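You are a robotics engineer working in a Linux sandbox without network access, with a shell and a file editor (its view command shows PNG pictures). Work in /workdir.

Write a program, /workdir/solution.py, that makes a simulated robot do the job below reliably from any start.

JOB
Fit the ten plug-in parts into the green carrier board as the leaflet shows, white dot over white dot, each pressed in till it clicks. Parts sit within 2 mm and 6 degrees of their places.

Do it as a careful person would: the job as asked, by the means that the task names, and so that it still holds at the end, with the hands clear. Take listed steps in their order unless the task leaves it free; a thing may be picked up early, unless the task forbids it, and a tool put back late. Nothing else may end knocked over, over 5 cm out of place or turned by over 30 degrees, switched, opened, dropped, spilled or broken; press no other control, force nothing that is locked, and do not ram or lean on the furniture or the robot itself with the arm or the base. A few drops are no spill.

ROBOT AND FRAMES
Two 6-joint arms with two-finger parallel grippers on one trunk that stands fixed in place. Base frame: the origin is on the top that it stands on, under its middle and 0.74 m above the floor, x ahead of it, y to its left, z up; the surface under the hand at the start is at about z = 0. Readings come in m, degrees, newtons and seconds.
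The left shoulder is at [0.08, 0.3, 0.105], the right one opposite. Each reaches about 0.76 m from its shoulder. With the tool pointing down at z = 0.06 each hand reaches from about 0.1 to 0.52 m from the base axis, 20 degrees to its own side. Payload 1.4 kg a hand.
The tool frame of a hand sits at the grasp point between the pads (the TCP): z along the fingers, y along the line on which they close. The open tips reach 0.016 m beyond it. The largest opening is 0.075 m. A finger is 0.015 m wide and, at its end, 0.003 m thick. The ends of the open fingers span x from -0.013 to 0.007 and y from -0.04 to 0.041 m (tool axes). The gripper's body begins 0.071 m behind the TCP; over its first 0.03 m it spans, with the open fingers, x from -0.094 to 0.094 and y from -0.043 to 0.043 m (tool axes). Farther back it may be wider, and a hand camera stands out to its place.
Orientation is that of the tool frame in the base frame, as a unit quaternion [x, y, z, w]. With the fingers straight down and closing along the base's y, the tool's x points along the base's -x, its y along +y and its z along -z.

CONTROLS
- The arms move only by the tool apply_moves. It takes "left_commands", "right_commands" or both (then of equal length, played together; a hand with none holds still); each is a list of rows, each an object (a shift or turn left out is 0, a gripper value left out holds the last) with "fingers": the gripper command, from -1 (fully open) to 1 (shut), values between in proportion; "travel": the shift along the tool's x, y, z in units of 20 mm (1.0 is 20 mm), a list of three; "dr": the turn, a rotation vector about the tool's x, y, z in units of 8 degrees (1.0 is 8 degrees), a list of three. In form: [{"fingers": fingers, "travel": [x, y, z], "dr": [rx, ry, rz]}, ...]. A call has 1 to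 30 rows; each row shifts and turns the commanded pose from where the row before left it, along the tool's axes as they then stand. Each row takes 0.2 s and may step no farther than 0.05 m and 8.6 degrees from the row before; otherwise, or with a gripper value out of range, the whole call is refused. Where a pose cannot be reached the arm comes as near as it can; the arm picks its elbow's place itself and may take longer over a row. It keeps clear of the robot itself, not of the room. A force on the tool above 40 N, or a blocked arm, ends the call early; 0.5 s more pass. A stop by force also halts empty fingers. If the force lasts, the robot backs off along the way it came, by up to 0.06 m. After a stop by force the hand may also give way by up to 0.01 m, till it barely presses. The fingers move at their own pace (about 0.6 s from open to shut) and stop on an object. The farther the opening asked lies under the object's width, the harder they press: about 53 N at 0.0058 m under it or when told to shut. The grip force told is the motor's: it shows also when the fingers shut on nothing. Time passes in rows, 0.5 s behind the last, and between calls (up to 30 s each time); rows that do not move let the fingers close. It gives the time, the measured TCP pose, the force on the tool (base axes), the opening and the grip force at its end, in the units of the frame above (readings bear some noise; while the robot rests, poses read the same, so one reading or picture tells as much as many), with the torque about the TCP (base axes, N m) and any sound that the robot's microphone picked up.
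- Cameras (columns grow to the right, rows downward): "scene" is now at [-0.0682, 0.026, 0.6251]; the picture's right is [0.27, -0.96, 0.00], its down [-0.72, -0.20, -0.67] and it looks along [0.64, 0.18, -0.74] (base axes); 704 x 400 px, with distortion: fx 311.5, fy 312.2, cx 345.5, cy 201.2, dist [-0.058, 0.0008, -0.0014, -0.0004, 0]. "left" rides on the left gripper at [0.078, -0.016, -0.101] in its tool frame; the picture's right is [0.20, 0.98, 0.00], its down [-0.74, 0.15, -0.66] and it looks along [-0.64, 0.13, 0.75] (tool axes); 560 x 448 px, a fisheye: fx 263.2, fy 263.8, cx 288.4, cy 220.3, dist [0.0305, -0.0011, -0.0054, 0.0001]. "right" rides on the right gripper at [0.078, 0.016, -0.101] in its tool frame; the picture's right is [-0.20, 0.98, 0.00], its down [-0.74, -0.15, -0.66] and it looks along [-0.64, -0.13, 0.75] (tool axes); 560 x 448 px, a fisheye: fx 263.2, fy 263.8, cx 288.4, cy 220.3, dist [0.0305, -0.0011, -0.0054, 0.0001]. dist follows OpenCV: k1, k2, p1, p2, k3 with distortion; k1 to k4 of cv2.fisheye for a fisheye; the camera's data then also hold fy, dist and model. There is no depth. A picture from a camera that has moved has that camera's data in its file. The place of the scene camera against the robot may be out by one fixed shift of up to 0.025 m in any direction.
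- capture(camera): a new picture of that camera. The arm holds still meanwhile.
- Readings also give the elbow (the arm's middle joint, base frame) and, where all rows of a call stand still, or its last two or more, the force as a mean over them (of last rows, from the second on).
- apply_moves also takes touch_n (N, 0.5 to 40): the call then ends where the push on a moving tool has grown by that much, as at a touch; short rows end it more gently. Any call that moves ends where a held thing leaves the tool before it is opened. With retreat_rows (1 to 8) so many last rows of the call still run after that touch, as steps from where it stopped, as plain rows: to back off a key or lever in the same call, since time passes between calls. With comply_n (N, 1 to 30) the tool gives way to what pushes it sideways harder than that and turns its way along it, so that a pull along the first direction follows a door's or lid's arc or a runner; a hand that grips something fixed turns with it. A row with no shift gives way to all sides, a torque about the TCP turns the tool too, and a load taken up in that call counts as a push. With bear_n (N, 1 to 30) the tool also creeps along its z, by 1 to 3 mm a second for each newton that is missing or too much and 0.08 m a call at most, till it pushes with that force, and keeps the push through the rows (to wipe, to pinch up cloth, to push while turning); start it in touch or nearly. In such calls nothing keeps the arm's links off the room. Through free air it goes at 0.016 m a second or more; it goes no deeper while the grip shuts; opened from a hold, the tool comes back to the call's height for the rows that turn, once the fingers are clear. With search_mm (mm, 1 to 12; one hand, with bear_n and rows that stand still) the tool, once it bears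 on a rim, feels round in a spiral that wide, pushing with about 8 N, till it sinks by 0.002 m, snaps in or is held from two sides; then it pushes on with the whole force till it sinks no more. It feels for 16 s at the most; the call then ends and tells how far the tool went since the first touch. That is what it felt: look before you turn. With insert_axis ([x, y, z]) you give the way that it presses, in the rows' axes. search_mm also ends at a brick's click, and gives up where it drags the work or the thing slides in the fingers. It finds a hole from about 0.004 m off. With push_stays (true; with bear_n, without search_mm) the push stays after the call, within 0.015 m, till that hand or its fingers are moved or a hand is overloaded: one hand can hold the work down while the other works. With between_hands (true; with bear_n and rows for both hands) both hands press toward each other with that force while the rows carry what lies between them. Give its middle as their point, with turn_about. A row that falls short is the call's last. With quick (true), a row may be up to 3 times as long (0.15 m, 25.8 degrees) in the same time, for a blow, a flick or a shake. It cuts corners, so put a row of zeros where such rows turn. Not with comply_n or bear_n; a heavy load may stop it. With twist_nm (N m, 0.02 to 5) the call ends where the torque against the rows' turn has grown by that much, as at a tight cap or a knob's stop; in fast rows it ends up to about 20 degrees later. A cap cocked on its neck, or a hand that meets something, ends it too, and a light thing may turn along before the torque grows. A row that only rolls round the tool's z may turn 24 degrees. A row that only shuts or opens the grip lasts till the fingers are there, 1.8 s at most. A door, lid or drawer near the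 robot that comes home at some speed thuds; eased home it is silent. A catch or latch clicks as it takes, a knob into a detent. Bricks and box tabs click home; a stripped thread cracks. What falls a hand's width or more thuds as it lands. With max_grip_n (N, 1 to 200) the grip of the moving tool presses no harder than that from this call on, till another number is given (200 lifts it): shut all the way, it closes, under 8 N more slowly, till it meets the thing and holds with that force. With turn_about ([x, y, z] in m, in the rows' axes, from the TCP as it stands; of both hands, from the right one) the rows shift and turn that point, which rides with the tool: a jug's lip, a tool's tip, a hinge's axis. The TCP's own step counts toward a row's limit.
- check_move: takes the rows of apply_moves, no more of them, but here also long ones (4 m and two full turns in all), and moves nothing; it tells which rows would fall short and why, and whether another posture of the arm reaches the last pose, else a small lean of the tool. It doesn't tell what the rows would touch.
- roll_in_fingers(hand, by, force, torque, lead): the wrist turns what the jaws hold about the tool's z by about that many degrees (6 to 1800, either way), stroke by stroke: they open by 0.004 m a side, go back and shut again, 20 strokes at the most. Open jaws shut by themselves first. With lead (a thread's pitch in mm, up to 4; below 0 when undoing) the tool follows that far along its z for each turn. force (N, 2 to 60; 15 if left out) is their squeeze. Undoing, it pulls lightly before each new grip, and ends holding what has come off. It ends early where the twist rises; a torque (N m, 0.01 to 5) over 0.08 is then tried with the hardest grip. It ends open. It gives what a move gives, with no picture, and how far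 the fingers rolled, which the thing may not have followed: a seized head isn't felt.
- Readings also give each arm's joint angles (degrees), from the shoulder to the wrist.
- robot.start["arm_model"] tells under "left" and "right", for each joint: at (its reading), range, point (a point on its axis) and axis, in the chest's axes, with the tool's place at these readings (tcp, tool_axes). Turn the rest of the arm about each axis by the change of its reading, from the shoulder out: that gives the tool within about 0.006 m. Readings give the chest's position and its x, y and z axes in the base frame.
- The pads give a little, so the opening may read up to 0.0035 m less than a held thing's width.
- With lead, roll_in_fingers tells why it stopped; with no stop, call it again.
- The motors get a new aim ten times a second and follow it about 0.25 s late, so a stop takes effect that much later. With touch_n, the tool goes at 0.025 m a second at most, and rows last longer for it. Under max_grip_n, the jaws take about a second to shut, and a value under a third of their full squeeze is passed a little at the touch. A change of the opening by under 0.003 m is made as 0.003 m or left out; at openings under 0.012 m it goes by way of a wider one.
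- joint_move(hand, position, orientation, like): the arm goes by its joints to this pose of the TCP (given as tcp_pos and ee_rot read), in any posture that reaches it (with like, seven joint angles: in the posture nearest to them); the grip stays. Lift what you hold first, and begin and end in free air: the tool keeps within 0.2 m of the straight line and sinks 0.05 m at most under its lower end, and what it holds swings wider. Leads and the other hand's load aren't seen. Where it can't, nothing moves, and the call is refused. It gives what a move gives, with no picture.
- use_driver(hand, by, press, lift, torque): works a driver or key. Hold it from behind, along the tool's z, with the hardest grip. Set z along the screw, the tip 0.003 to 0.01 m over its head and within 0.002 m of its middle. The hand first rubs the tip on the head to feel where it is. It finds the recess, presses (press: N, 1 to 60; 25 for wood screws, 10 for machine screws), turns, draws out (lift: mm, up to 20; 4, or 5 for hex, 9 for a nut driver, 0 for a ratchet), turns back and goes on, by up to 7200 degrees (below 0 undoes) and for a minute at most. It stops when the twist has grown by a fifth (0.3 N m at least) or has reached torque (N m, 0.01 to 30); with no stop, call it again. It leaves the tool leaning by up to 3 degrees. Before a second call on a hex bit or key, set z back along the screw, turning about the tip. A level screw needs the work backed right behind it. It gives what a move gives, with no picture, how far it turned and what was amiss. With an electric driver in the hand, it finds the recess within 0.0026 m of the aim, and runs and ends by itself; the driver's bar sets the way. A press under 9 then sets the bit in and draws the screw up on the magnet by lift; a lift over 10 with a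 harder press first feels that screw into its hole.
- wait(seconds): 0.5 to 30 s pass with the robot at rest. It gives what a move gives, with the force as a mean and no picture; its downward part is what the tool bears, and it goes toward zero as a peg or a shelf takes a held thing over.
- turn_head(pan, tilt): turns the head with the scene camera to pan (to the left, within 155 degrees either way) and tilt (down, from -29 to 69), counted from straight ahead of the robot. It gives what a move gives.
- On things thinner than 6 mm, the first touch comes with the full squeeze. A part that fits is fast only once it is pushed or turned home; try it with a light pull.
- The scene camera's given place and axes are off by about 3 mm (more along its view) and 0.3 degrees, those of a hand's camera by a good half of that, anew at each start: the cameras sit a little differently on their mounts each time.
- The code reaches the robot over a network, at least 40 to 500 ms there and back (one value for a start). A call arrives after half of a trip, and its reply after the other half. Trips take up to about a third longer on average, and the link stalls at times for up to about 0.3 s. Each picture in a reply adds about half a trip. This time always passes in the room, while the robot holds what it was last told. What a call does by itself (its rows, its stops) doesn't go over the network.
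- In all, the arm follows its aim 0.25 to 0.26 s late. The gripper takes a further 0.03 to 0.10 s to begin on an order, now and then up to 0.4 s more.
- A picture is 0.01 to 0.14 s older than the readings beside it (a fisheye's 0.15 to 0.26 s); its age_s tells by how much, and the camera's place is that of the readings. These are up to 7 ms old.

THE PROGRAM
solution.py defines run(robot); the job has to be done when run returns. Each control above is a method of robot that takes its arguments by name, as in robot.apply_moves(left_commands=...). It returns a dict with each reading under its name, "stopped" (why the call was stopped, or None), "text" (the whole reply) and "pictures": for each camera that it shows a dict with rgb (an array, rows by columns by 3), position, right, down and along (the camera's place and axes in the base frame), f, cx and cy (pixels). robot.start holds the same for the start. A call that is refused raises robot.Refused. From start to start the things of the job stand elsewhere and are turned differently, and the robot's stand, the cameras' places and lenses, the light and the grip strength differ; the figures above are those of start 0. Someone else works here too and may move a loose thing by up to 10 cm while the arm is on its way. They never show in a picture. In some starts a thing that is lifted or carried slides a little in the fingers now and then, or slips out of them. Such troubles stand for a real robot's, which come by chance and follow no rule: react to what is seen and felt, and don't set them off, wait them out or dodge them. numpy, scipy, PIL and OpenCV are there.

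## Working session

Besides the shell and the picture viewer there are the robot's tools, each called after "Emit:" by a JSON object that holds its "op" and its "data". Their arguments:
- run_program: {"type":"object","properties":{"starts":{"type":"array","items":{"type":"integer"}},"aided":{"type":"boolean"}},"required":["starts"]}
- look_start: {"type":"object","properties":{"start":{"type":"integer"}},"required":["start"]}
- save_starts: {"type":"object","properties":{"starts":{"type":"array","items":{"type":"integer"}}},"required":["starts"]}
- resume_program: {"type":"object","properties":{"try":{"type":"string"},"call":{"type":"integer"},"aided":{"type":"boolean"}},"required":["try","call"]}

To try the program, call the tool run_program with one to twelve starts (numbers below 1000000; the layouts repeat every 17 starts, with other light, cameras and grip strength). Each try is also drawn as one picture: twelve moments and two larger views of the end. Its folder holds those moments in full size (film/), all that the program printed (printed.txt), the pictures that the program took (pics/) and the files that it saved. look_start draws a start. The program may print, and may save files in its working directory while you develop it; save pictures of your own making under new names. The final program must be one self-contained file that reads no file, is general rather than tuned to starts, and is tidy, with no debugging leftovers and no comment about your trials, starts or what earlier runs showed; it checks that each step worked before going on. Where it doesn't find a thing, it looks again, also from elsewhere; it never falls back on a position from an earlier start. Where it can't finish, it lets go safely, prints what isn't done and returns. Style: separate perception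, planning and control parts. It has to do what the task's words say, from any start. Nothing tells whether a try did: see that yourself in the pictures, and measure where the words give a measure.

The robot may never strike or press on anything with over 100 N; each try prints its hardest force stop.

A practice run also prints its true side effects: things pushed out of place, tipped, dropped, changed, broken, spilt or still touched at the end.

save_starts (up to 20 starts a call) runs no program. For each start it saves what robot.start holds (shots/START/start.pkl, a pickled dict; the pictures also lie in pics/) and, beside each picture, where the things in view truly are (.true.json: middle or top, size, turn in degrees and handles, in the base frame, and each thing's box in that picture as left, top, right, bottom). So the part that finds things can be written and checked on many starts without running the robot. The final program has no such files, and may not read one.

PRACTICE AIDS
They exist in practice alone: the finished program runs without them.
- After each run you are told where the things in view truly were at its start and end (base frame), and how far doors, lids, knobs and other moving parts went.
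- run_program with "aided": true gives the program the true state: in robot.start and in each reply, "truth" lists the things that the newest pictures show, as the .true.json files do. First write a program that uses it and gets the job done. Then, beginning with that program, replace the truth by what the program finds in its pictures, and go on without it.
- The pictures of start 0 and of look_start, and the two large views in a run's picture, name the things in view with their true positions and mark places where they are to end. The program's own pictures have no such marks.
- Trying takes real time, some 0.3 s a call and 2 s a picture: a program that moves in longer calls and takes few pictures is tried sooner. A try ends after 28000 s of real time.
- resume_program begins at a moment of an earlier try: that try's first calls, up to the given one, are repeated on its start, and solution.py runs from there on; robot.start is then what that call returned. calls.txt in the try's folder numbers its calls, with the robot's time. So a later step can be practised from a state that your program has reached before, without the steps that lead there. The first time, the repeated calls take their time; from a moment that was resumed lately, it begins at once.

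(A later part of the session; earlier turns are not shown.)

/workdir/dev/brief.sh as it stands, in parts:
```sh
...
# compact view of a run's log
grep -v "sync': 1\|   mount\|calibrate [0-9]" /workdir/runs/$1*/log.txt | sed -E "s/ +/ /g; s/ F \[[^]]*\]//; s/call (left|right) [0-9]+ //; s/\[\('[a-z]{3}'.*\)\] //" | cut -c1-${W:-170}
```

Emit:
{"op": "run_program", "data": {"starts": [206,209,211,215,216,217,218,220], "aided": true}}

```text
start 206: the program ran to its end; ended at 1093 s after 667 calls; force stops 0; side effects: none; picture: runs/042_start206/film.png
truly, at the start (base frame, m): motor driver module middle [0.291, 0.455, 0.011], turned 102.0 degrees; motor driver module middle [0.16, 0.228, 0.011], turned -16.0 degrees; motor driver module middle [0.072, 0.114, 0.011], turned -62.0 degrees; regulator module middle [0.463, 0.439, 0.01], turned -69.0 degrees; processor module middle [0.134, 0.447, 0.007], turned -33.0 degrees; motion sensor module middle [0.103, 0.57, 0.009], turned 53.0 degrees; radio module middle [0.174, 0.003, 0.01], turned -177.0 degrees; power relay middle [0.456, 0.208, 0.009], turned -12.0 degrees; fuse cartridge middle [0.482, 0.493, 0.005], turned -63.0 degrees; round buzzer middle [0.415, 0.105, 0.009], turned 65.0 degrees; leaflet middle [0.613, 0.294, 0.133], turned -89.0 degrees
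truly, at the end (base frame, m): motor driver module middle [0.361, 0.362, 0.028], turned -90.0 degrees; motor driver module middle [0.361, 0.316, 0.028], turned -90.0 degrees; motor driver module middle [0.361, 0.27, 0.028], turned -90.0 degrees; regulator module middle [0.361, 0.221, 0.028], turned -90.0 degrees; processor module middle [0.315, 0.348, 0.025], turned -90.0 degrees; motion sensor module middle [0.315, 0.282, 0.027], turned -90.0 degrees; radio module middle [0.315, 0.226, 0.028], turned -90.0 degrees; power relay middle [0.271, 0.348, 0.03], turned 90.0 degrees; fuse cartridge middle [0.271, 0.29, 0.028], turned -90.0 degrees; round buzzer middle [0.271, 0.232, 0.026], turned 96.0 degrees
All ten parts are fitted.
{'SETBACK': 7, ' miss ': 1, 'DROPPED': 4}
real 1004 waiting 397 cpu 242 MB 397 calls 667 sim 1092.9

start 209: the program ran to its end; ended at 1627 s after 776 calls; force stops 0; side effects: none; picture: runs/042_start209/film.png
truly, at the start (base frame, m): motor driver module middle [0.445, 0.041, 0.011], turned 91.0 degrees; motor driver module middle [0.514, 0.354, 0.011], turned 39.0 degrees; motor driver module middle [0.447, -0.179, 0.011], turned -94.0 degrees; regulator module middle [0.467, 0.16, 0.01], turned -159.0 degrees; processor module middle [0.131, -0.074, 0.007], turned -33.0 degrees; motion sensor module middle [0.162, 0.102, 0.009], turned -27.0 degrees; radio module middle [0.452, 0.098, 0.01], turned -148.0 degrees; power relay middle [0.272, -0.238, 0.009], turned 60.0 degrees; fuse cartridge middle [0.143, 0.059, 0.005], turned -27.0 degrees; round buzzer middle [0.204, -0.112, 0.009], turned -62.0 degrees; leaflet middle [0.611, 0.09, 0.133], turned -90.0 degrees
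truly, at the end (base frame, m): motor driver module middle [0.361, 0.162, 0.028], turned -90.0 degrees; motor driver module middle [0.361, 0.116, 0.028], turned -90.0 degrees; motor driver module middle [0.361, 0.07, 0.028], turned -90.0 degrees; regulator module middle [0.361, 0.021, 0.028], turned -90.0 degrees; processor module middle [0.315, 0.148, 0.025], turned -90.0 degrees; motion sensor module middle [0.315, 0.082, 0.027], turned -90.0 degrees; radio module middle [0.315, 0.026, 0.028], turned -90.0 degrees; power relay middle [0.271, 0.148, 0.03], turned -90.0 degrees; fuse cartridge middle [0.271, 0.09, 0.028], turned 90.0 degrees; round buzzer middle [0.271, 0.032, 0.026], turned -62.0 degrees
All ten parts are fitted.
{'SETBACK': 4, ' miss ': 3, '40 N': 1, 'DROPPED': 3, 'FAILED': 1}
real 1204 waiting 516 cpu 282 MB 396 calls 776 sim 1626.7

start 211: the program ran to its end; ended at 3211 s after 2001 calls; force stops 0; side effects: cb fuse is still touched; picture: runs/042_start211/film.png
truly, at the start (base frame, m): motor driver module middle [0.284, 0.17, 0.011], turned -119.0 degrees; motor driver module middle [0.102, 0.169, 0.011], turned -100.0 degrees; motor driver module middle [0.379, -0.23, 0.011], turned 154.0 degrees; regulator module middle [0.16, -0.04, 0.01], turned 28.0 degrees; processor module middle [0.439, -0.183, 0.007], turned -64.0 degrees; motion sensor module middle [0.472, 0.266, 0.009], turned 94.0 degrees; radio module middle [0.264, -0.295, 0.01], turned 169.0 degrees; power relay middle [0.318, -0.276, 0.009], turned 121.0 degrees; fuse cartridge middle [0.445, 0.115, 0.005], turned 96.0 degrees; round buzzer middle [0.268, -0.22, 0.009], turned 124.0 degrees; leaflet middle [0.605, -0.07, 0.133], turned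 -88.0 degrees
truly, at the end (base frame, m): motor driver module middle [0.361, 0.062, 0.028], turned -90.0 degrees; motor driver module middle [0.361, 0.016, 0.028], turned -90.0 degrees; regulator module middle [0.361, -0.079, 0.028], turned -91.0 degrees; processor module middle [0.315, 0.048, 0.025], turned -90.0 degrees; motion sensor module middle [0.315, -0.018, 0.027], turned -90.0 degrees; radio module middle [0.315, -0.074, 0.028], turned -91.0 degrees; power relay middle [0.271, 0.048, 0.03], turned -90.0 degrees; fuse cartridge middle [0.272, -0.01, 0.034], turned -90.0 degrees; round buzzer middle [0.271, -0.068, 0.026], turned 154.0 degrees; leaflet middle [0.605, -0.07, 0.133], turned -88.0 degrees
CUT too many calls
{'SETBACK': 16, ' miss ': 69, 'DROPPED': 4}
real 1787 waiting 1113 cpu 326 MB 394 calls 2001 sim 3211.1

start 215: the program ran to its end; ended at 2023 s after 942 calls; force stops 0; side effects: none; picture: runs/042_start215/film.png
truly, at the start (base frame, m): motor driver module middle [0.16, 0.248, 0.011], turned 167.0 degrees; motor driver module middle [0.359, -0.07, 0.011], turned 149.0 degrees; regulator module middle [0.106, 0.19, 0.01], turned -162.0 degrees; processor module middle [0.274, -0.131, 0.007], turned 21.0 degrees; motion sensor module middle [0.258, 0.297, 0.009], turned -131.0 degrees; radio module middle [0.135, -0.16, 0.01], turned 26.0 degrees; power relay middle [0.368, 0.274, 0.009], turned -78.0 degrees; fuse cartridge middle [0.4, 0.342, 0.005], turned -34.0 degrees; round buzzer middle [0.353, -0.167, 0.009], turned -136.0 degrees; leaflet middle [0.529, 0.057, 0.133], turned -95.0 degrees
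truly, at the end (base frame, m): motor driver module middle [0.311, 0.162, 0.028], turned -90.0 degrees; motor driver module middle [0.311, 0.07, 0.028], turned -90.0 degrees; motor driver module middle [0.311, 0.116, 0.028], turned -90.0 degrees; regulator module middle [0.311, 0.021, 0.028], turned -90.0 degrees; processor module middle [0.265, 0.148, 0.025], turned -90.0 degrees; motion sensor module middle [0.265, 0.082, 0.027], turned -90.0 degrees; radio module middle [0.265, 0.026, 0.028], turned -90.0 degrees; power relay middle [0.221, 0.148, 0.03], turned -90.0 degrees; fuse cartridge middle [0.221, 0.09, 0.028], turned 90.0 degrees; round buzzer middle [0.221, 0.032, 0.026], turned -167.0 degrees
All ten parts are fitted.
{'SETBACK': 7, ' miss ': 2, 'DROPPED': 4}
real 1413 waiting 596 cpu 401 MB 396 calls 942 sim 2022.7

start 216: the program ran to its end; ended at 1736 s after 819 calls; force stops 1, the hardest at 40 N; side effects: none; picture: runs/042_start216/film.png
truly, at the start (base frame, m): motor driver module middle [0.165, -0.133, 0.011], turned 42.0 degrees; motor driver module middle [0.459, -0.119, 0.011], turned 161.0 degrees; motor driver module middle [0.169, -0.016, 0.011], turned -81.0 degrees; regulator module middle [0.45, 0.242, 0.01], turned -129.0 degrees; processor module middle [0.295, -0.361, 0.007], turned 6.0 degrees; motion sensor module middle [0.105, 0.034, 0.009], turned -28.0 degrees; radio module middle [0.188, 0.078, 0.01], turned 115.0 degrees; power relay middle [0.148, -0.225, 0.009], turned -34.0 degrees; fuse cartridge middle [0.325, 0.093, 0.005], turned -115.0 degrees; round buzzer middle [0.299, -0.245, 0.009], turned 61.0 degrees; leaflet middle [0.596, -0.039, 0.133], turned -88.0 degrees
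truly, at the end (base frame, m): motor driver module middle [0.361, -0.08, 0.028], turned -90.0 degrees; motor driver module middle [0.361, 0.012, 0.028], turned -90.0 degrees; motor driver module middle [0.361, -0.034, 0.028], turned -90.0 degrees; regulator module middle [0.361, -0.129, 0.028], turned -90.0 degrees; processor module middle [0.315, -0.002, 0.025], turned -90.0 degrees; motion sensor module middle [0.315, -0.068, 0.027], turned -90.0 degrees; radio module middle [0.315, -0.124, 0.028], turned -90.0 degrees; power relay middle [0.271, -0.002, 0.03], turned -90.0 degrees; fuse cartridge middle [0.271, -0.06, 0.028], turned 90.0 degrees; round buzzer middle [0.271, -0.118, 0.026], turned 0.0 degrees
All ten parts are fitted.
{'SETBACK': 5, ' miss ': 2, '40 N': 2, 'DROPPED': 4}
real 1271 waiting 524 cpu 310 MB 392 calls 819 sim 1735.5

start 217: the program ran to its end; ended at 1480 s after 803 calls; force stops 0; side effects: none; picture: runs/042_start217/film.png
truly, at the start (base frame, m): motor driver module middle [0.183, 0.09, 0.011], turned 87.0 degrees; motor driver module middle [0.337, 0.396, 0.011], turned 83.0 degrees; motor driver module middle [0.337, -0.082, 0.011], turned 106.0 degrees; regulator module middle [0.229, 0.392, 0.01], turned -48.0 degrees; processor module middle [0.461, 0.091, 0.007], turned 139.0 degrees; motion sensor module middle [0.243, 0.291, 0.009], turned 69.0 degrees; radio module middle [0.446, -0.067, 0.01], turned -139.0 degrees; power relay middle [0.308, 0.272, 0.009], turned 90.0 degrees; fuse cartridge middle [0.173, 0.207, 0.005], turned 36.0 degrees; round buzzer middle [0.376, -0.159, 0.009], turned -177.0 degrees; leaflet middle [0.615, 0.143, 0.133], turned -89.0 degrees
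truly, at the end (base frame, m): motor driver module middle [0.361, 0.166, 0.028], turned -90.0 degrees; motor driver module middle [0.361, 0.212, 0.028], turned -90.0 degrees; motor driver module middle [0.361, 0.12, 0.028], turned -90.0 degrees; regulator module middle [0.361, 0.071, 0.028], turned -90.0 degrees; processor module middle [0.315, 0.198, 0.025], turned -90.0 degrees; motion sensor module middle [0.315, 0.132, 0.027], turned -90.0 degrees; radio module middle [0.315, 0.076, 0.028], turned -90.0 degrees; power relay middle [0.271, 0.198, 0.03], turned 90.0 degrees; fuse cartridge middle [0.271, 0.14, 0.028], turned 90.0 degrees; round buzzer middle [0.271, 0.082, 0.026], turned 64.0 degrees
All ten parts are fitted.
{'SETBACK': 5, ' miss ': 4, 'DROPPED': 4}
real 1087 waiting 499 cpu 232 MB 401 calls 803 sim 1480.3

start 218: the program ran to its end; ended at 1824 s after 875 calls; force stops 0; side effects: none; picture: runs/042_start218/film.png
truly, at the start (base frame, m): motor driver module middle [0.479, 0.135, 0.011], turned -23.0 degrees; motor driver module middle [0.365, 0.292, 0.011], turned -27.0 degrees; motor driver module middle [0.243, -0.244, 0.011], turned 74.0 degrees; regulator module middle [0.47, 0.209, 0.01], turned -19.0 degrees; processor module middle [0.408, -0.13, 0.007], turned 40.0 degrees; motion sensor module middle [0.431, 0.059, 0.009], turned 155.0 degrees; radio module middle [0.298, -0.109, 0.01], turned 99.0 degrees; power relay middle [0.167, 0.016, 0.009], turned -125.0 degrees; fuse cartridge middle [0.264, 0.314, 0.005], turned -133.0 degrees; round buzzer middle [0.391, -0.192, 0.009], turned 137.0 degrees; leaflet middle [0.617, 0.062, 0.133], turned -89.0 degrees
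truly, at the end (base frame, m): motor driver module middle [0.361, 0.162, 0.028], turned -90.0 degrees; motor driver module middle [0.361, 0.116, 0.028], turned -90.0 degrees; motor driver module middle [0.361, 0.07, 0.028], turned -90.0 degrees; regulator module middle [0.361, 0.021, 0.028], turned -90.0 degrees; processor module middle [0.315, 0.148, 0.025], turned -90.0 degrees; motion sensor module middle [0.315, 0.082, 0.027], turned -90.0 degrees; radio module middle [0.315, 0.026, 0.028], turned -91.0 degrees; power relay middle [0.271, 0.148, 0.03], turned -90.0 degrees; fuse cartridge middle [0.271, 0.09, 0.028], turned -90.0 degrees; round buzzer middle [0.271, 0.032, 0.026], turned 17.0 degrees
All ten parts are fitted.
{'SETBACK': 7, 'DROPPED': 4}
real 1226 waiting 562 cpu 279 MB 402 calls 875 sim 1823.6

start 220: the program ran to its end; ended at 4547 s after 1398 calls; force stops 0; side effects: none; picture: runs/042_start220/film.png
truly, at the start (base frame, m): motor driver module middle [0.438, 0.311, 0.011], turned 48.0 degrees; motor driver module middle [0.465, 0.243, 0.011], turned 140.0 degrees; motor driver module middle [0.244, -0.13, 0.011], turned -21.0 degrees; regulator module middle [0.323, 0.415, 0.01], turned -80.0 degrees; processor module middle [0.253, -0.243, 0.007], turned -153.0 degrees; motion sensor module middle [0.198, 0.221, 0.009], turned -74.0 degrees; radio module middle [0.449, -0.121, 0.01], turned -90.0 degrees; power relay middle [0.157, 0.027, 0.009], turned 102.0 degrees; fuse cartridge middle [0.423, -0.003, 0.005], turned 111.0 degrees; round buzzer middle [0.37, -0.074, 0.009], turned 125.0 degrees; leaflet middle [0.611, 0.09, 0.133], turned -90.0 degrees
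truly, at the end (base frame, m): motor driver module middle [0.361, 0.116, 0.028], turned -90.0 degrees; motor driver module middle [0.361, 0.162, 0.028], turned -90.0 degrees; motor driver module middle [0.361, 0.07, 0.028], turned -90.0 degrees; regulator module middle [0.361, 0.021, 0.028], turned -90.0 degrees; processor module middle [0.315, 0.148, 0.025], turned -90.0 degrees; motion sensor module middle [0.315, 0.082, 0.027], turned -90.0 degrees; radio module middle [0.315, 0.026, 0.028], turned -90.0 degrees; power relay middle [0.271, 0.148, 0.03], turned -90.0 degrees; fuse cartridge middle [0.271, 0.09, 0.028], turned -90.0 degrees; round buzzer middle [0.337, 0.023, 0.027], turned -152.0 degrees
Not fitted: buzzer
{'SETBACK': 39, ' miss ': 2, '40 N': 1, 'DROPPED': 4}
real 2985 waiting 1120 cpu 1475 MB 399 calls 1398 sim 4546.5
```

```bash
cd /workdir; grep -A14 FAILED runs/042_start209/log.txt | cut -c1-200 | tail -12; for s in 211 220; do echo == $s; grep "DROPPED\|SETBACK\|STRAY\|=====\|snap\|pop\|no plan" runs/042_start$s/log.txt | sed -E "s/ +/ /g; s/call (left|right) [0-9]+ //; s/ F \[[^]]*\]//" | cut -c1-120 | head -${N:-62}; done
```

```text
    ~~~~~~~~~~~~~^^^^^^^^^^^^^^^^^^^
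  File "solution.py", line 2391, in set_down
    self.bring(grip, target)
    ~~~~~~~~~~^^^^^^^^^^^^^^
  File "solution.py", line 2573, in _dropping
    if how is None: return _bring(self, grip, target)
                           ~~~~~~^^^^^^^^^^^^^^^^^^^^
  File "solution.py", line 2387, in bring
    hand.follow(self.way(hand, within_limits(joints, rad(0.5)), grip=grip))
    ~~~~~~~~~~~^^^^^^^^^^^^^^^^^^^^^^^^^^^^^^^^^^^^^^^^^^^^^^^^^^^^^^^^^^^^
  File "solution.py", line 1839, in follow
    self._play(self._aims(path), opening)
== 211
[25 79s] ===== 0 driver [282. 169.3 10.4]
[79 226s] {'bear_n': 20} [359.4 61.7 46.1] w 13.90 heard: snap
[84 230s] ===== 1 driver [ 377.8 -230.7 10.4]
[110 278s] ===== 1 driver [120. -0. 10.4]
[138 333s] {'bear_n': 20} [359.6 15.2 45.1] w 13.90 heard: snap
[143 338s] ===== 2 driver [ 99.1 167.6 10.4]
[166 387s] DROPPED driver table ([0.125, 0.172, 0.011], 0)
[169 390s] SETBACK dropped on purpose
[176 412s] ===== 2 driver [123.9 171.1 10.4]
[198 457s] ===== 2 driver [120. 80. 10.4]
[241 531s] {'bear_n': 12} [359.8 -28.9 45.9] w 13.90 heard: snap
[247 536s] ===== 3 regulator [157.1 -42.2 10. ]
[267 571s] DROPPED regulator board ([0.271, 0.038, 0.028], 0)
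[270 574s] SETBACK dropped on purpose
[302 672s] STRAY 3 views regulator [269.4 37.9 19. ] y167.8 | vs truth [-1. 0. 1.] yaw 1 tilt 1/0
[302 672s] ===== 3 regulator [269.6 38. 29. ]
[321 735s] ===== 3 regulator [160. -80. 10.]
[347 789s] {'bear_n': 12} [360.3 -80.1 38.2] w 20.90 heard: snap
[353 794s] ===== 4 processor [ 439.9 -184.3 7. ]
[376 832s] ===== 4 processor [160. -80. 7.]
[407 890s] {'bear_n': 20} [313.3 46.4 36.2] w 25.10 heard: snap
[412 895s] ===== 5 sensor [466.8 264.6 9. ]
[445 950s] {'bear_n': 20} [313.1 -18.1 46.5] w 12.70 heard: snap
[450 955s] ===== 6 radio [ 261.8 -296.6 9.5]
[474 998s] DROPPED radio socket ([0.316, -0.071, 0.034], 0)
[477 1001s] SETBACK dropped on purpose
[494 1053s] STRAY 4 views radio [314.8 -71.5 24. ] y-90.5 | vs truth [-1. -0. -0.] yaw 0 tilt 1/0
[494 1053s] ===== 6 radio [314.5 -71.4 33.5]
[513 1115s] ===== 6 radio [ 320. -200. 9.6]
[553 1168s] {'bear_n': 20} [314.2 -74.7 39. ] w 18.60 heard: snap
[558 1173s] ===== 9 buzzer [ 267. -220.3 8.6]
[582 1210s] {'bear_n': 12} [271.5 -68.8 43.6] w 16.30 heard: snap
[588 1216s] ===== 7 relay [ 317.1 -276.7 9. ]
[603 1242s] SETBACK the fingers haven't closed on the part as planned
[603 1242s] ===== 7 relay [ 317.6 -277.2 9. ]
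[608 1253s] SETBACK the part isn't where it was seen
[608 1253s] ===== 7 relay [ 344.4 -319.6 9. ]
[628 1287s] ===== 7 relay [ 344.6 -320.3 9. ]
[649 1323s] ===== 7 relay [120. -80. 12.5]
[702 1405s] {'bear_n': 20} [269.4 46.5 44.2] w 16.90 heard: snap
[707 1410s] ===== 8 fuse [441.7 111.6 5. ]
[727 1443s] ===== 8 fuse [360. 200. 5.]
[749 1483s] ===== 8 fuse [360.8 199.3 10.1]
[769 1517s] DROPPED fuse board ([0.492, -0.072, 0.01], 180)
[772 1521s] SETBACK dropped on purpose
[781 1547s] ===== 8 fuse [490.8 -71.6 10.1]
[816 1639s] SETBACK there is no way to take the part
[816 1639s] ===== 8 fuse [491. -71.3 10.1]
[837 1666s] ===== 8 fuse [ 400. -240. 10.1]
[958 1817s] SETBACK the part doesn't go in
[958 1817s] ===== 8 fuse [120. 80. 10.4]
[1084 1992s] SETBACK the part doesn't go in
[1084 1992s] ===== 8 fuse [160. -0. 10.2]
[1200 2136s] SETBACK the part doesn't go in
[1200 2136s] ===== 8 fuse [162.4 -2.1 10.2]
[1337 2321s] SETBACK the part doesn't go in
[1337 2321s] ===== 8 fuse [164.5 -2.5 10.3]
[1468 2507s] SETBACK the part doesn't go in
[1468 2507s] ===== 8 fuse [165.5 0.3 10.2]
[1574 2643s] SETBACK the part doesn't go in
[1574 2643s] ===== 8 fuse [167.2 -0.1 10.2]
[1693 2792s] SETBACK the part doesn't go in
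== 220
[25 103s] ===== 0 driver [465. 242.5 10.4]
[46 148s] ===== 0 driver [360. 320. 10.4]
[75 197s] {'bear_n': 20} [360.9 160.5 46.8] w 14.00 heard: snap
[80 203s] ===== 1 driver [436.5 311.4 10.4]
[105 250s] {'bear_n': 20} [360.6 115.7 45.8] w 14.00 heard: snap
[110 256s] ===== 2 driver [ 244.3 -131.1 10.4]
[153 365s] ===== 2 driver [200. -80. 10.4]
[178 416s] DROPPED driver socket ([0.361, 0.116, 0.028], 0)
[181 420s] SETBACK dropped on purpose
[183 423s] ===== 2 driver [433.7 69.5 10.4]
[211 494s] ===== 2 driver [440. 320. 14.]
[239 565s] ===== 2 driver [439.8 301.8 12. ]
[261 614s] ===== 2 driver [440.8 293.2 10.4]
[286 666s] {'bear_n': 20} [359.4 67.4 47. ] w 14.00 heard: snap
[291 672s] ===== 3 regulator [323.8 416.2 10. ]
[312 716s] DROPPED regulator table ([0.299, 0.43, 0.01], 0)
[315 720s] SETBACK dropped on purpose
[319 731s] ===== 3 regulator [299.2 430.6 9.9]
[346 782s] {'bear_n': 12} [358.5 17.3 38. ] w 20.90 heard: snap
[352 789s] ===== 4 processor [ 252.2 -244.5 7. ]
[378 840s] ===== 4 processor [160. -40. 7.]
[429 930s] {'bear_n': 20} [313.5 145. 35.8] w 24.80 heard: snap
[434 935s] ===== 5 sensor [198.7 220.5 9. ]
[452 966s] DROPPED sensor board ([0.311, -0.091, 0.009], 90)
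[455 970s] SETBACK dropped on purpose
[464 997s] ===== 5 sensor [310.1 -89.3 9.1]
[500 1093s] ===== 5 sensor [200. -80. 9.]
[549 1191s] {'bear_n': 20} [314.3 79.6 42.5] w 9.00 heard: snap
[554 1196s] ===== 6 radio [ 450.2 -124.7 9.6]
[581 1252s] {'bear_n': 20} [312.9 24.2 36.9] w 18.70 heard: snap
[586 1258s] ===== 9 buzzer [370.5 -76.1 8.6]
[605 1287s] DROPPED buzzer board ([0.337, 0.023, 0.027], 90)
[608 1291s] SETBACK dropped on purpose
[642 1398s] STRAY 4 views buzzer [330.1 31. 28.3] y26.9 | vs truth [-3. 0. 1.] yaw 180 tilt 93/90
[642 1398s] ===== 9 buzzer [334.1 23.5 27.8]
[642 1398s] no plan
[642 1398s] SETBACK there is no way to take the part
[659 1478s] STRAY 4 views buzzer [329.6 30.6 28.4] y27.9 | vs truth [-3. 0. 1.] yaw -179 tilt 95/90
[659 1478s] ===== 9 buzzer [333.7 23.2 27.6]
[659 1478s] no plan
[659 1478s] SETBACK there is no way to take the part
[676 1559s] STRAY 4 views buzzer [330.6 30.3 26.9] y23.4 | vs truth [-3. -1. -0.] yaw 176 tilt 92/90
[676 1559s] ===== 9 buzzer [334.1 22.5 26.6]
[676 1559s] no plan
[676 1559s] SETBACK there is no way to take the part
[693 1639s] STRAY 4 views buzzer [329.5 30.6 28.2] y28.1 | vs truth [-3. 0. 0.] yaw -178 tilt 95/90
[693 1639s] ===== 9 buzzer [333.7 23.2 27.5]
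[693 1639s] no plan
[693 1639s] SETBACK there is no way to take the part
[710 1720s] STRAY 4 views buzzer [329.3 30.6 28.4] y28.7 | vs truth [-3. 0. 1.] yaw -178 tilt 96/90
[710 1720s] ===== 9 buzzer [333.6 23.2 27.5]
[710 1720s] no plan
[710 1720s] SETBACK there is no way to take the part
[727 1800s] STRAY 4 views buzzer [329.9 30.9 28.1] y26.2 | vs truth [-3. 0. 0.] yaw -180 tilt 95/90
[727 1800s] ===== 9 buzzer [333.9 23.4 27.3]
[727 1800s] no plan
[727 1800s] SETBACK there is no way to take the part
[744 1881s] STRAY 4 views buzzer [330.1 30.8 27.9] y27.2 | vs truth [-3. 0. 0.] yaw -179 tilt 95/90
[744 1881s] ===== 9 buzzer [334.3 23.3 27.1]
[744 1881s] no plan
[744 1881s] SETBACK there is no way to take the part
[761 1962s] STRAY 4 views buzzer [329.7 30.7 28.4] y27.9 | vs truth [-3. 0. 1.] yaw -178 tilt 95/90
```

```bash
cd /workdir; grep -A22 FAILED runs/042_start209/log.txt | cut -c1-200 | tail -3; grep -B6 FAILED runs/042_start209/log.txt | cut -c1-200 | head -7; grep -n "def limit_margin" -A6 src/a_kinematics.py; awk -F'[][ ]' '$2>=769 && $2<=1100' runs/042_start211/log.txt | grep "seen\|plan\|in hand\|grasped" | sed -E "s/ +/ /g" | cut -c1-230; cat src/d_z_finding.py
```

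```text
    raise Setback(trouble)
<run_path>.Setback: a pose is out of reach

[698 1470s]    seen exactly fuse 0.75 [118. -74.   5.] y29.7 whole [('fus', 0.751, 30), ('fus', 0.751, 30), ('fus', 0.705, -152), ('fus', 0.67, 117), ('fus', 0.648, -58), ('fus', 0.459, 98)] | vs trut
[698 1470s]    plan right 18.0 w 22.00 pitch -36 cant 0 [123.  -82.7   0. ] y-150.0 up [0. 0. 1.]
[703 1480s]    grasped w 21.00 N 52.80 off [-0.7 -1.  -0.2 -0.1  2.9 -0.3]
[705 1482s]    in hand p 0.70 [ 0.1 -0.1  0.1] | vs truth [5. 2. 0.] yaw -0 tilt 90/90
[706 1489s]    call right 30 {} [  98.1 -114.3   69.6] F [-0.1, 1.3, -4.2] w 21.00 right hand out of reach, approached as far as the arm can: row 27 (row 27: the arm would meet the robot's body; short
[706 1489s]    trouble: a pose is out of reach
[707 1489s] FAILED Traceback (most recent call last):
81:def limit_margin(joints):
82-    return np.nan_to_num(np.minimum(joints - JOINT_LIMITS[:, 0], JOINT_LIMITS[:, 1] - joints).min(-1), nan=-1.0)
83-
84-
85-def within_limits(joints, margin=rad(2)):
86-    return np.clip(joints, JOINT_LIMITS[:, 0] + margin, JOINT_LIMITS[:, 1] - margin)
[779 1543s] seen fuse 0.91 [486.5 -69.1 0. ] y45.0 | vs truth [-5. 3. 0.] yaw 37 tilt 0/180
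[781 1547s] seen exactly fuse 0.79 [490.8 -71.6 0. ] y7.9 [('fus', 0.788, 8), ('fus', 0.785, 10)] | vs truth [-1. 0. 0.] yaw -0 tilt 0/180
[781 1547s] plan right 0.3 w 22.00 pitch 0 cant 13 [ 400. -240. 0.] y0.0 up [0. 0. 1.]
[786 1556s] seen exactly fuse 0.78 [492.1 -71.4 0. ] y9.1 [('fus', 0.78, 9), ('fus', 0.78, 9), ('fus', 0.671, -172), ('fus', 0.609, 97), ('fus', 0.602, 13), ('fus', 0.596, -74)] | vs truth [0. 1. 0.] yaw 1 tilt 0/180
[786 1556s] plan left 68.0 w 10.00 pitch 38 cant 0 [360. 160. 0.] y0.0 up [0. 0. 1.]
[796 1588s] seen exactly fuse 0.81 [490.4 -72.6 0. ] y8.0 [('fus', 0.806, 8), ('fus', 0.805, 8)] | vs truth [-2. -1. 0.] yaw 0 tilt 0/180
[796 1588s] plan right 0.3 w 22.00 pitch 0 cant 13 [ 400. -240. 0.] y0.0 up [0. 0. 1.]
[806 1619s] seen exactly fuse 0.79 [491.5 -70.5 0. ] y9.1 [('fus', 0.79, 9), ('fus', 0.789, 9), ('fus', 0.699, -172), ('fus', 0.6, -74), ('fus', 0.598, 14), ('fus', 0.593, 97)] | vs truth [-0. 2. 0.] yaw 1 tilt 0/180
[806 1619s] plan right 68.3 w 10.00 pitch 38 cant 0 [ 440. -160. 0.] y0.0 up [0. 0. 1.]
[811 1629s] seen exactly fuse 0.80 [488.9 -71.3 0. ] y8.3 [('fus', 0.796, 8), ('fus', 0.796, 9)] | vs truth [-3. 1. 0.] yaw 0 tilt 0/180
[811 1629s] plan right 1.6 w 22.00 pitch 0 cant -13 [ 400. -240. 0.] y0.0 up [0. 0. 1.]
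[816 1639s] seen exactly fuse 0.77 [491. -71.3 -0. ] y6.9 [('fus', 0.768, 7), ('fus', 0.768, 7), ('fus', 0.586, 7), ('fus', 0.494, -106), ('fus', 0.479, 97), ('fus', 0.466, 180)] | vs truth [-1. 1. 0.] yaw -1 tilt 0/180
[816 1639s] plan right 1.6 w 22.00 pitch 0 cant -13 [ 400. -240. 0.] y0.0 up [0. 0. 1.]
[820 1644s] seen exactly fuse 0.78 [491.4 -71.7 0. ] y8.0 [('fus', 0.779, 8), ('fus', 0.773, 7), ('fus', 0.773, 7), ('fus', 0.532, -105), ('fus', 0.524, -4), ('fus', 0.522, 169)] | vs truth [-1. 0. 0.] yaw 0 tilt 0/180
[820 1644s] plan right 1.6 w 22.00 pitch 0 cant -13 [ 400. -240. 0.] y0.0 up [0. 0. 1.]
[827 1653s] grasped w 18.80 N 60.30 off [ 0. -0. 0.01 -0.23 0. -0. ]
[829 1654s] in hand p 0.76 [0.3 1.1 0.3] | vs truth [-1. 0. -0.] yaw 0 tilt 13/174
[832 1660s] in hand same (0.82, 0, 0) | vs truth [-1. -1. -1.] yaw -0 tilt 1/174
[837 1666s] plan right 1.0 w 22.00 pitch 0 cant 0 final
[841 1669s] seen exactly fuse 0.84 [ 401.3 -240.7 0. ] y-0.5 whole [('fus', 0.843, -1), ('fus', 0.843, -1), ('fus', 0.771, 0), ('fus', 0.641, -98), ('fus', 0.634, 177), ('fus', 0.613, 92)] | vs truth [-1. -2. -1.] yaw -1 tilt 0/17
[841 1669s] plan right 1.0 w 22.00 pitch 0 cant 0 final
[847 1677s] grasped w 20.70 N 59.10 off [ 0. -0.3 -1.1 0. -0.1 -0.2]
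[849 1678s] in hand p 0.73 [0.1 0.3 0.1] | vs truth [-1. -2. -0.] yaw -1 tilt 0/180
[953 1812s] in hand same (0.72, 0, 0) | vs truth [-4. -1. 1.] yaw -0 tilt 2/178
[958 1817s] plan left 6.0 w 10.00 pitch -1 cant -1 final
[967 1843s] seen exactly fuse 0.78 [122.4 81.8 0. ] y90.9 whole [('fus', 0.775, 91), ('fus', 0.771, -89)] | vs truth [-3. 1. 0.] yaw -179 tilt 0/179
[967 1843s] plan left 7.0 w 10.00 pitch 0 cant 0 final
[973 1851s] grasped w 8.70 N 60.30 off [ 0.5 0. 0.9 -0.1 0.2 -0.3]
[975 1852s] in hand p 0.48 [-0.7 -0.1 -0.4] | vs truth [-3. -1. 1.] yaw 180 tilt 0/179
[1079 1986s] in hand p 0.53 [-0.8 0.1 -0.5] | vs truth [-3. -1. 0.] yaw -180 tilt 1/180
[1084 1992s] plan left 0.0 w 22.00 pitch 0 cant -1 final
[1089 2001s] seen exactly fuse 0.83 [162.4 -2.1 0. ] y90.7 whole [('fus', 0.827, 91), ('fus', 0.826, 90), ('fus', 0.75, -88), ('fus', 0.66, 93), ('fus', 0.645, 7), ('fus', 0.641, 178)] | vs truth [-3. -2. 0.] yaw -179 tilt 0/179
[1089 2001s] plan left 0.0 w 22.00 pitch 0 cant 0 final
[1095 2008s] grasped w 20.70 N 59.50 off [-0. 0.1 -0.2 0.2 0. 0. ]
[1097 2010s] in hand p 0.74 [-0.1 -0.2 -0. ] | vs truth [-2. -1. 1.] yaw 180 tilt 0/180
# =============================================================================
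# PERCEPTION: finding the board, the leaflet and the parts
# =============================================================================

Sighting = namedtuple("Sighting", "kind pose score")
NO_SIGHTING = Sighting(None, None, 0.0)
LEAFLET_WIDTH, LEAFLET_LEAN = 0.42, rad(27)
SHEEN = np.float32([0.9, 1.0, 1.3])    # the lamps' white, as a multiple of the table's colour


def find_board(view):
    """The board in a scene view, wherever and however it lies."""
    tint, ground = view.picture.rgb / view.light, view.ground(BOARD_HEIGHT)
    green = (tint[..., 1] > 1.6 * tint[..., 0]) & (tint[..., 1] > 1.2 * tint[..., 2]) & in_work_area(ground) & view.usable
    count, labels, stats, _ = cv2.connectedComponentsWithStats(grow(green, 2).astype(np.uint8))
    best = NO_FIT
    for label in 1 + np.argsort(-stats[1:, cv2.CC_STAT_AREA])[:3]:
        middle, size, angle = cv2.minAreaRect(ground[green & (labels == label)][:, :2].astype(np.float32))
        if not 0.1 < max(size) < 0.3:
            continue
        turns = sorted(rad(angle + np.arange(0, 360, 90)), key=np.sin)
        for turn, (x, y) in itertools.product(turns, sorted(itertools.product((0, -0.015, 0.015), repeat=2), key=norm)):
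            guess = spin(Z, turn, (middle[0] + x, middle[1] + y, BOARD_HEIGHT))
            fit = view.fit(board_model(), guess, belief(guess, guess, [30, 30, 15], [0.5, 0.5, 8]), (4, 3, 2, 1, 0.6))
            best = max(best, fit, key=agreement_of)
            if best.agreement > 0.75:
                return best
    return best if best.agreement > 0.6 else NO_FIT


def find_leaflet(views):
    """The leaflet's frame, at the middle of its lower edge, where paper meets table; None if it isn't seen."""
    cell, best, best_score = 0.004, None, 0.4
    ahead, across = np.meshgrid(np.arange(0.25, 0.66, cell), np.arange(-0.8, 0.8, cell), indexing="ij")
    papers = []
    for view in views:
        tint = (blur(view.picture.rgb, 0.7) + 0.02) / (view.light + 0.02)
        papers.append(np.clip(np.log(tint[..., 2] / tint[..., 0]) / 0.14, 0, 1) * (tint[..., 1] > 0.6))
    for yaw in rad(np.arange(-30, 31, 1.5)):
        points = carry(spin(Z, yaw), np.stack([ahead, across, 0 * ahead], -1))
        seen = [view.sees(points).astype(np.float32) for view in views]
        paper = sum(s * cv2.remap(p, view.pixels(points).astype(np.float32), None, cv2.INTER_LINEAR)
                    for view, p, s in zip(views, papers, seen))

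        def strip(width, rows, cols=0):
            mean = [cv2.blur(image, (round(width / cell), 3)) for image in (paper, sum(seen))]
            return np.roll((mean[0] + 0.05) / (mean[1] + 0.1), (-rows, -round(cols / cell)), (0, 1))

        beyond = LEAFLET_WIDTH / 2 + 0.02
        score = strip(LEAFLET_WIDTH, 2) - strip(LEAFLET_WIDTH, -2) - 0.15 * (strip(0.03, 2, beyond) + strip(0.03, 2, -beyond))
        score[~in_work_area(points)] = 0
        at = np.unravel_index(score[3:-3].argmax(), score[3:-3].shape)
        if score[3:-3][at] > best_score:
            best, best_score = spin(Z, yaw, points[3:-3][at]) @ spin(Y, LEAFLET_LEAN), score[3:-3][at]
    return best


def outline_mask(view, blocks=(), rods=()):
    """The pixels that some blocks and rods cover."""
    mask, back = np.zeros(view.usable.shape, np.uint8), inv(view.camera)
    cube = np.array([p for p in itertools.product((-1, -0.5, 0, 0.5, 1), repeat=3) if 1 in np.abs(p)])
    for pose, half in blocks:
        points = carry(back, np.maximum(carry(pose, cube * half), (-np.inf, -np.inf, 0)))
        points = points[points[:, Z] > 0.25 * norm(points, axis=1)]
        if len(points) > 2:
            cv2.fillConvexPoly(mask, cv2.convexHull(view.picture.project(points).round().astype(np.int32)), 1)
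    for a, b, radius in rods:
        for point in carry(back, span(a, b, 0.015)):
            if point[Z] > max(0.4 * norm(point), 0.12):
                size = view.picture.focal[0] * radius / (norm(point) if view.picture.fisheye else point[Z])
                cv2.circle(mask, tuple(int(v) for v in view.picture.project(point)), int(size), 1, -1)
    return mask > 0


class Blob:
    """A patch that differs from its backdrop, to be explained by one of the parts."""

    def __init__(self, view, mask, open_ground, backdrop=1.0, floor=0.0):
        self.view, self.floor, self.slide = view, floor, 16 if floor else 8
        self.middle = view.ground(floor + 0.01)[mask].mean(0)
        self.pixel_size = norm(self.middle - place_of(view.camera)) / view.picture.focal[0]
        self.whole = open_ground[grow(mask, 2)].mean() > 0.97
        near = grow(mask, 3) & open_ground
        seen = (np.sqrt(view.contrast) - 1) * near[..., None]
        unexplained = ((np.sqrt(view.contrast) - np.sqrt(backdrop)) ** 2).sum(-1) * near
        layers = np.dstack([2 * seen, -1.0 * open_ground, unexplained - (seen ** 2).sum(-1)])
        self._layers = np.pad(layers.astype(np.float32), ((self.slide,) * 2,) * 2 + ((0, 0),))
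        self._energy = unexplained.sum() + 1e-6

    def explain(self, kind, pose, slide=True, sheen=0.2):
        """The share of the patch's contrast that a part explains, slid to where it does so best."""
        model, view = part_model(kind), self.view
        left, top, right, bottom = window = view.window(model, pose, 3)
        if min(right - left, bottom - top) < 4:
            return Sighting(kind, pose, -1.0)
        things = [(model, pose)] + [(shadow, pose) for shadow, _ in shadows(kind, pose) if not self.floor]
        drawing = view.drawing(things, window, 1 + (self.pixel_size > 1.2 * MM or not slide))
        gloss = sheen * np.sqrt(drawing.expected.max(1)) * (drawing.owner == 0)
        drawn = np.sqrt(drawing.paint(np.hypot(drawing.expected, gloss[:, None] * SHEEN), 1.2)) - 1
        layers = self._layers[top:bottom + 2 * self.slide, left:right + 2 * self.slide]
        gain = (cv2.matchTemplate(layers[..., :4], np.dstack([drawn, (drawn ** 2).sum(-1)]), cv2.TM_CCORR)
                + cv2.matchTemplate(layers[..., 4], blur(drawing.cover(0), 1.2) ** 2, cv2.TM_CCORR))
        row, col = np.unravel_index(gain.argmax(), gain.shape) if slide else (self.slide, self.slide)
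        middle = carry(pose, model.middle)
        moved = view.point_at(view.pixels(middle) + (col - self.slide, row - self.slide), middle[Z])
        return Sighting(kind, shift(*(moved - middle)) @ pose, gain[row, col] / self._energy)

    def sightings(self, ways, step):
        """Some parts, each resting in some way, at every so many degrees; the best first."""
        yaws = spin(Z, rad(np.arange(0, 360, step)), (*self.middle[:2], self.floor))
        return sorted((self.explain(kind, pose) for kind, face in ways for pose in yaws @ face), key=score_of, reverse=True)

    def recall(self, kind, pose):
        """A part that rests as it was seen to, where the patch is."""
        return self.explain(kind, shift(*self.middle[:2], self.floor) @ on_table(part_model(kind), pose))

    def recognise(self, kinds):
        """The likeliest parts and poses among those in which parts are laid out."""
        ways = [(kind, face) for kind in kinds for face in resting_faces(kind)[:1 + (kind in PLUGS)]]
        return self.sightings(sorted(ways, key=lambda way: -self.sightings([way], 51.5)[0].score)[:3], 15)

    def recognise_fallen(self, kind):
        """The likeliest poses of a part, however it is tilted."""
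        return self.sightings([(kind, tilt) for tilt in any_tilts(kind)], 24)

    def pinpoint(self, sightings, others, fallen=False):
        """The best of some sightings on the table, once each has been fitted closely."""
        results, tilt = [], 12 if fallen else 0.1
        for kind, pose, _ in sightings:
            model = part_model(kind)
            pose, agreement, _ = self.view.fit(model, pose, belief(pose, np.eye(4), [10, 10, 1.5], [tilt, tilt, 10]),
                                               (3, 2, 1.2, 0.7), others, shadows(kind, pose))
            if pose is None:
                continue
            if pose[Z, Z] > 0.97:
                pose = spin(Z, heading(pose), place_of(pose))
            height = on_table(model, pose)[Z, 3]
            score = (agreement + max(self.explain(kind, pose, False, sheen).score for sheen in (0, 0.3, 0.55))) / 2
            score -= 10 * max(abs(pose[Z, 3] - height) - 0.004, 0) + 0.09 * fallen
            results.append(Sighting(kind, along_sight(pose, place_of(self.view.camera), shift(0, 0, height)), score))
        self.results = sorted(results, key=lambda s: -s.score)  # DEBUG
        return max(results, key=score_of, default=NO_SIGHTING)


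def score_of(sighting):
    return sighting.score


def distinct(sightings, count, margin=np.inf):
    """The first few sightings that look unlike each other and score within a margin of the very first."""
    chosen = []
    for new in sightings:
        if len(chosen) == count or new.score < sightings[0].score - margin:
            break
        alike = new.pose @ spin(Z, np.linspace(0, 2 * np.pi, SYMMETRY[new.kind], endpoint=False))
        if all(old.kind != new.kind or norm(twist_between(alike, old.pose)[:, 3:], axis=1).min() > rad(35) for old in chosen):
            chosen.append(new)
    return chosen


def find_blobs(view, hidden):
    """The patches of a part's size on the table, outside the hidden pixels."""
    ground, camera = view.ground(0.01), place_of(view.camera)
    open_ground = view.usable & ~hidden & in_work_area(ground) & (norm(ground - camera, axis=-1) < 2.2 * camera[Z])
    count, labels, stats, centres = cv2.connectedComponentsWithStats((open_ground & ~view.bare).astype(np.uint8))
    blobs = []
    for label in range(1, count):
        pixel_size = norm(view.point_at(centres[label], 0.01) - place_of(view.camera)) / view.picture.focal[0]
        area, extent = stats[label, cv2.CC_STAT_AREA] * pixel_size ** 2, stats[label, 2:4].max() * pixel_size
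        if area > 90 * MM ** 2 and extent < 0.11:
            border = grow(labels == label, 2) & (labels != label)
            if view.bare[border].mean() > 0.4 and in_work_area(ground[border]).all():
                blobs.append(Blob(view, labels == label, open_ground))
    return blobs


def backdrop_of(view, things):
    """The contrast that a view would have with just these things on the table, and with the lamps' sheen that it shows."""
    drawing = view.drawing(things)
    colours = drawing.seen_colours(view.usable, drawing.expected * view.light, 300) / view.light
    backdrop = drawing.paint(np.where(drawing.owner[:, None] < 0, 1, colours), 1.2)
    sheen = cv2.medianBlur(((view.contrast ** 2 - backdrop ** 2) / SHEEN ** 2).min(-1).clip(0), 5)
    return np.sqrt(backdrop ** 2 + cv2.erode(sheen, np.ones((3, 3)))[..., None] * SHEEN ** 2)


def placed_by_board(view, world):
    """A hand's view with its camera placed by the board in it and the fingers masked; None if the board isn't seen."""
    board = fit_board(view, world.board, 0, riders=world.riders())
    if board.pose is not None:
        return View(view.picture, world.board @ inv(board.pose) @ view.camera, view.usable & ~grow(view.covered(), 2))
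    return None


class StraySearch:
    """Finds a part that has fallen onto the board or beside it, from several views."""

    def __init__(self, views, world, kind):
        self.views, self.board, self.kind, self.model = views, world.board, kind, part_model(kind)
        self.things = world.fixtures() + [(part.model, part.pose) for part in world.loose if part.certainty >= SEEN]
        self.blocks, self.size = world.blocks(), norm(self.model.high - self.model.low)
        self.seats = [world.seat(index) for index, place in enumerate(PLACES) if place.kind == kind and index not in world.seated]
        self.backdrops = [backdrop_of(view, self.things) for view in views]

    def best(self):
        """The part's pose, or None."""
        leads = [(spot, self._anyhow) for spot in self._odd_spots()]
        leads += [(carry(seat, self.model.middle), partial(self._half_in, seat)) for seat in self.seats]
        found = []
        for spot, guesses in leads:
            blobs = [Blob(view, norm(view.ground(spot[Z]) - spot, axis=-1) < self.size / 2 + 0.012, view.usable, backdrop, BOARD_HEIGHT)
                     for view, backdrop in zip(self.views, self.backdrops) if view.sees(spot[None])[0]]
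            if len(blobs) > 1:
                found += [self._verify(blobs, pose) for pose in guesses(blobs)]
        self.found = sorted(found, key=score_of, reverse=True)  # DEBUG
        return max((sighting for sighting in found if sighting.score > 0), key=score_of, default=NO_SIGHTING).pose

    def _odd_spots(self):
        """The spots that look least as they should."""
        grid = carry(self.board, np.stack([*np.mgrid[-140:140, -105:105], np.full((280, 210), 8)], -1) * MM)
        logs = count = np.zeros(grid.shape[:2])
        for view, backdrop in zip(self.views, self.backdrops):
            error = blur(np.minimum(norm(np.sqrt(view.contrast) - np.sqrt(backdrop), axis=-1), 0.35), 1.5) + 0.02
            error, seen = cv2.remap(error, view.pixels(grid).astype(np.float32), None, cv2.INTER_NEAREST), view.sees(grid)
            logs, count = logs + seen * np.log(error + 1e-6), count + seen
        oddness = blur(np.exp(2 * logs / np.maximum(count, 1)) * (count > 1), 0.18 * self.size / MM)
        for _ in range(4):
            spot = grid[np.unravel_index(oddness.argmax(), oddness.shape)]
            oddness[norm(grid - spot, axis=-1) < 0.025] = 0
            yield spot

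    def _support(self, pose):
        """1 for a part that rests on something, less if it floats or is sunk in."""
        points = carry(pose, self.model.points)
        return np.exp(-(min(distance_to_blocks(points, self.blocks).min(), points[:, Z].min()) / 0.007) ** 2)

    def _share(self, blobs, pose):
        return np.mean([blob.explain(self.kind, pose, False).score for blob in blobs])

    def _half_in(self, seat, blobs):
        """The likeliest poses of a part that has sunk into its socket, straight or on one side."""
        turns = [np.eye(4)] + [spin(Z, way) @ spin(X, tilt) @ spin(Z, -way)
                               for way in rad(np.arange(0, 360, 45)) for tilt in rad([14, 28, 42])]
        poses = [seat @ shift(0, 0, 0.001) @ on_table(self.model, turn) for turn in turns]
        return poses[:1] + sorted(poses[1:], key=partial(self._share, blobs))[-4:]

    def _anyhow(self, blobs):
        """Poses that one view suggests and the others bear out."""
        guesses = []
        for blob in blobs:
            for _, pose, _ in distinct(blob.recognise_fallen(self.kind), 10):
                sight = unit(carry(pose, self.model.middle) - place_of(blob.view.camera))
                poses = [shift(*sight * depth * MM) @ pose for depth in range(-12, 13, 4)]
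                guesses.append(max((Sighting(self.kind, pose, self._share(blobs, pose) * self._support(pose)) for pose in poses),
                                   key=score_of))
        return [guess.pose for guess in sorted(guesses, key=score_of, reverse=True)[:10]]

    def _verify(self, blobs, pose):
        """A guess fitted to the views in turn, and scored by how much better they are explained with it."""
        agreements, misfits = [], []
        for sigmas, view in itertools.product([(3, 2), (1.9, 1.2), (1.2,)], [blob.view for blob in blobs]):
            prior = belief(pose, facing_camera(view, place_of(pose)), [4, 4, 0.5], [8] * 3)
            fit = view.fit(self.model, pose, prior, sigmas, self.things)
            if fit.pose is None:
                return Sighting(self.kind, pose, 0)
            pose, agreements = fit.pose, agreements[1 - len(blobs):] + [fit.agreement]
        for blob in blobs:
            window = blob.view.window(self.model, pose, 6)
            misfits.append([blob.view.misfit(self.things + part, window) * blob.pixel_size ** 2 for part in ([], [(self.model, pose)])])
        (before, after), agreement = np.mean(misfits, 0), np.mean(agreements)
        share = max(blob.explain(self.kind, pose, False).score for blob in blobs)
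        sure = agreement > 0.68 and after < 0.83 * before and share > 0.15 and self._support(pose) > 0.3
        return Sighting(self.kind, pose, sure * (before - after) * agreement ** 6 * self._support(pose))
```

```bash
cd /workdir; grep -A60 FAILED runs/042_start209/log.txt | grep -v '^    ' | cut -c1-160 | sed -n '8,26p'; cat dev/lib.py
```

```text
  File "solution.py", line 1808, in call
<run_path>.Setback: a pose is out of reach

During handling of the above exception, another exception occurred:

Traceback (most recent call last):
  File "solution.py", line 1814, in sync
  File "solution.py", line 2475, in f
Refused: it found no way there; nothing moved

[707 1489s]    SYNC REFUSED
[707 1489s]    call right 0 {'sync': 1} [  98.1 -114.3   69.6] F [-0.1, 1.3, -4.2] w 21.00 right hand out of reach, approached as far as the arm can: row 27 (ro
[709 1492s]    call right 0 {'sync': 1} [  99.5 -112.8   77.2] F [-1.9, -0.9, -0.3] w 21.00 
[711 1494s]    in hand same (0.57, 0, 0) | vs truth [3. 1. 1.] yaw -39 tilt 55/54
[716 1501s] SETBACK a pose is out of reach
[716 1501s] ===== 8 fuse [123.  -82.7  14.4]
[716 1501s]    plan left 9.0 w 10.00 pitch -31 cant -27 [123.  -82.7   0. ] y90.0 up [0. 0. 1.]
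import os; os.environ.setdefault("OPENBLAS_NUM_THREADS","1")
import sys, glob, pickle, time, json
sys.path.insert(0,'/workdir/dev')
for _f in sorted(glob.glob('/workdir/src/*.py')): exec(compile(open(_f).read(),_f,'exec'))
from base import sheet,label,zoom
np.set_printoptions(precision=3, suppress=True, linewidth=170)
def pics(run): return [x for x in pickle.load(open(f'/workdir/runs/{run}/log.pkl','rb')) if x[0]=='pic']
def u8(x,k=1): 
    x=np.clip(x*255,0,255).astype(np.uint8)
    return cv2.resize(x,None,fx=k,fy=k,interpolation=cv2.INTER_CUBIC) if k!=1 else x
SC=np.r_[[1000]*3,[57.296]*3]
NAMES={'motor driver module':'driver','regulator module':'regulator','processor module':'processor','motion sensor module':'sensor','radio module':'radio','power relay':'relay','fuse cartridge':'fuse','round buzzer':'buzzer'}

def load(run):
    run=min(glob.glob(f'/workdir/runs/{run}*'),key=len)
    L=pickle.load(open(run+'/log.pkl','rb'))
    for h in SIDES:
        fs=sorted((f for f in glob.glob(f'{run}/pics/*_{h}.png') if not os.path.basename(f).startswith('000')),key=lambda f:int(os.path.basename(f).split('_')[0]))
        es=[e for e in L['log'] if e['h']==h]
        for e,f in zip(es[::-1],fs[::-1]) if len(fs)==len(es) else zip(es,fs): e['file']=f
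    return L
def entry(L,n): return next(e for e in L['log'] if e['n']==n)
def view_of(e):
    d=dict(e['data']); 
    d['rgb']=cv2.imread(e['file'])[...,::-1]
    arm=Arm(e['h']); arm.mount=e['mount']
    pic=Picture(d); op=round(max(e['opening'],0)/MM,1)
    bulk = Drawing(pic, [(gripper_bulk(round(op)), inv(arm.mount))], (0, 0, *pic.size), 1)
    return View(pic,e['camera'],pic.valid & ~grow(bulk.cover(0) > 0, 3),[(finger_model(op),e['tool'])])
def overlay(view,items,centre,half=60,k=4,only=None):
    c=view.pixels(centre).round().astype(int); c=np.clip(c,half,np.array(view.picture.size)-half)
    w=(c[0]-half,c[1]-half,c[0]+half,c[1]+half)
    img=u8(view.picture.rgb[w[1]:w[3],w[0]:w[2]],k).copy(); raw=img.copy()
    d=Drawing(view.picture,[(m,inv(view.camera)@p) for m,p in items],w,k)
    f=d.face; own=d.owner[f]
    for i,col in enumerate([(0,255,0),(255,255,0),(255,0,255),(0,255,255)][:only or 4]):
        g=np.where(own==i,f,0); e=np.zeros(f.shape,bool); e[1:]|=g[1:]!=g[:-1]; e[:,1:]|=g[:,1:]!=g[:,:-1]
        img[e]=(0.4*img[e]+0.6*np.array(col)).astype(np.uint8)
    return raw,img
def save(name,rows):
    W=max(sum(i.shape[1] for i in r) for r in rows)
    out=np.vstack([np.pad(np.hstack(r),((0,0),(0,W-sum(i.shape[1] for i in r)),(0,0))) for r in rows])
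    cv2.imwrite(f'/workdir/tmp/{name}.png',out[...,::-1])
def lab(img,t): cv2.putText(img,str(t),(4,16),0,0.55,(255,255,255),1,cv2.LINE_AA); return img
```

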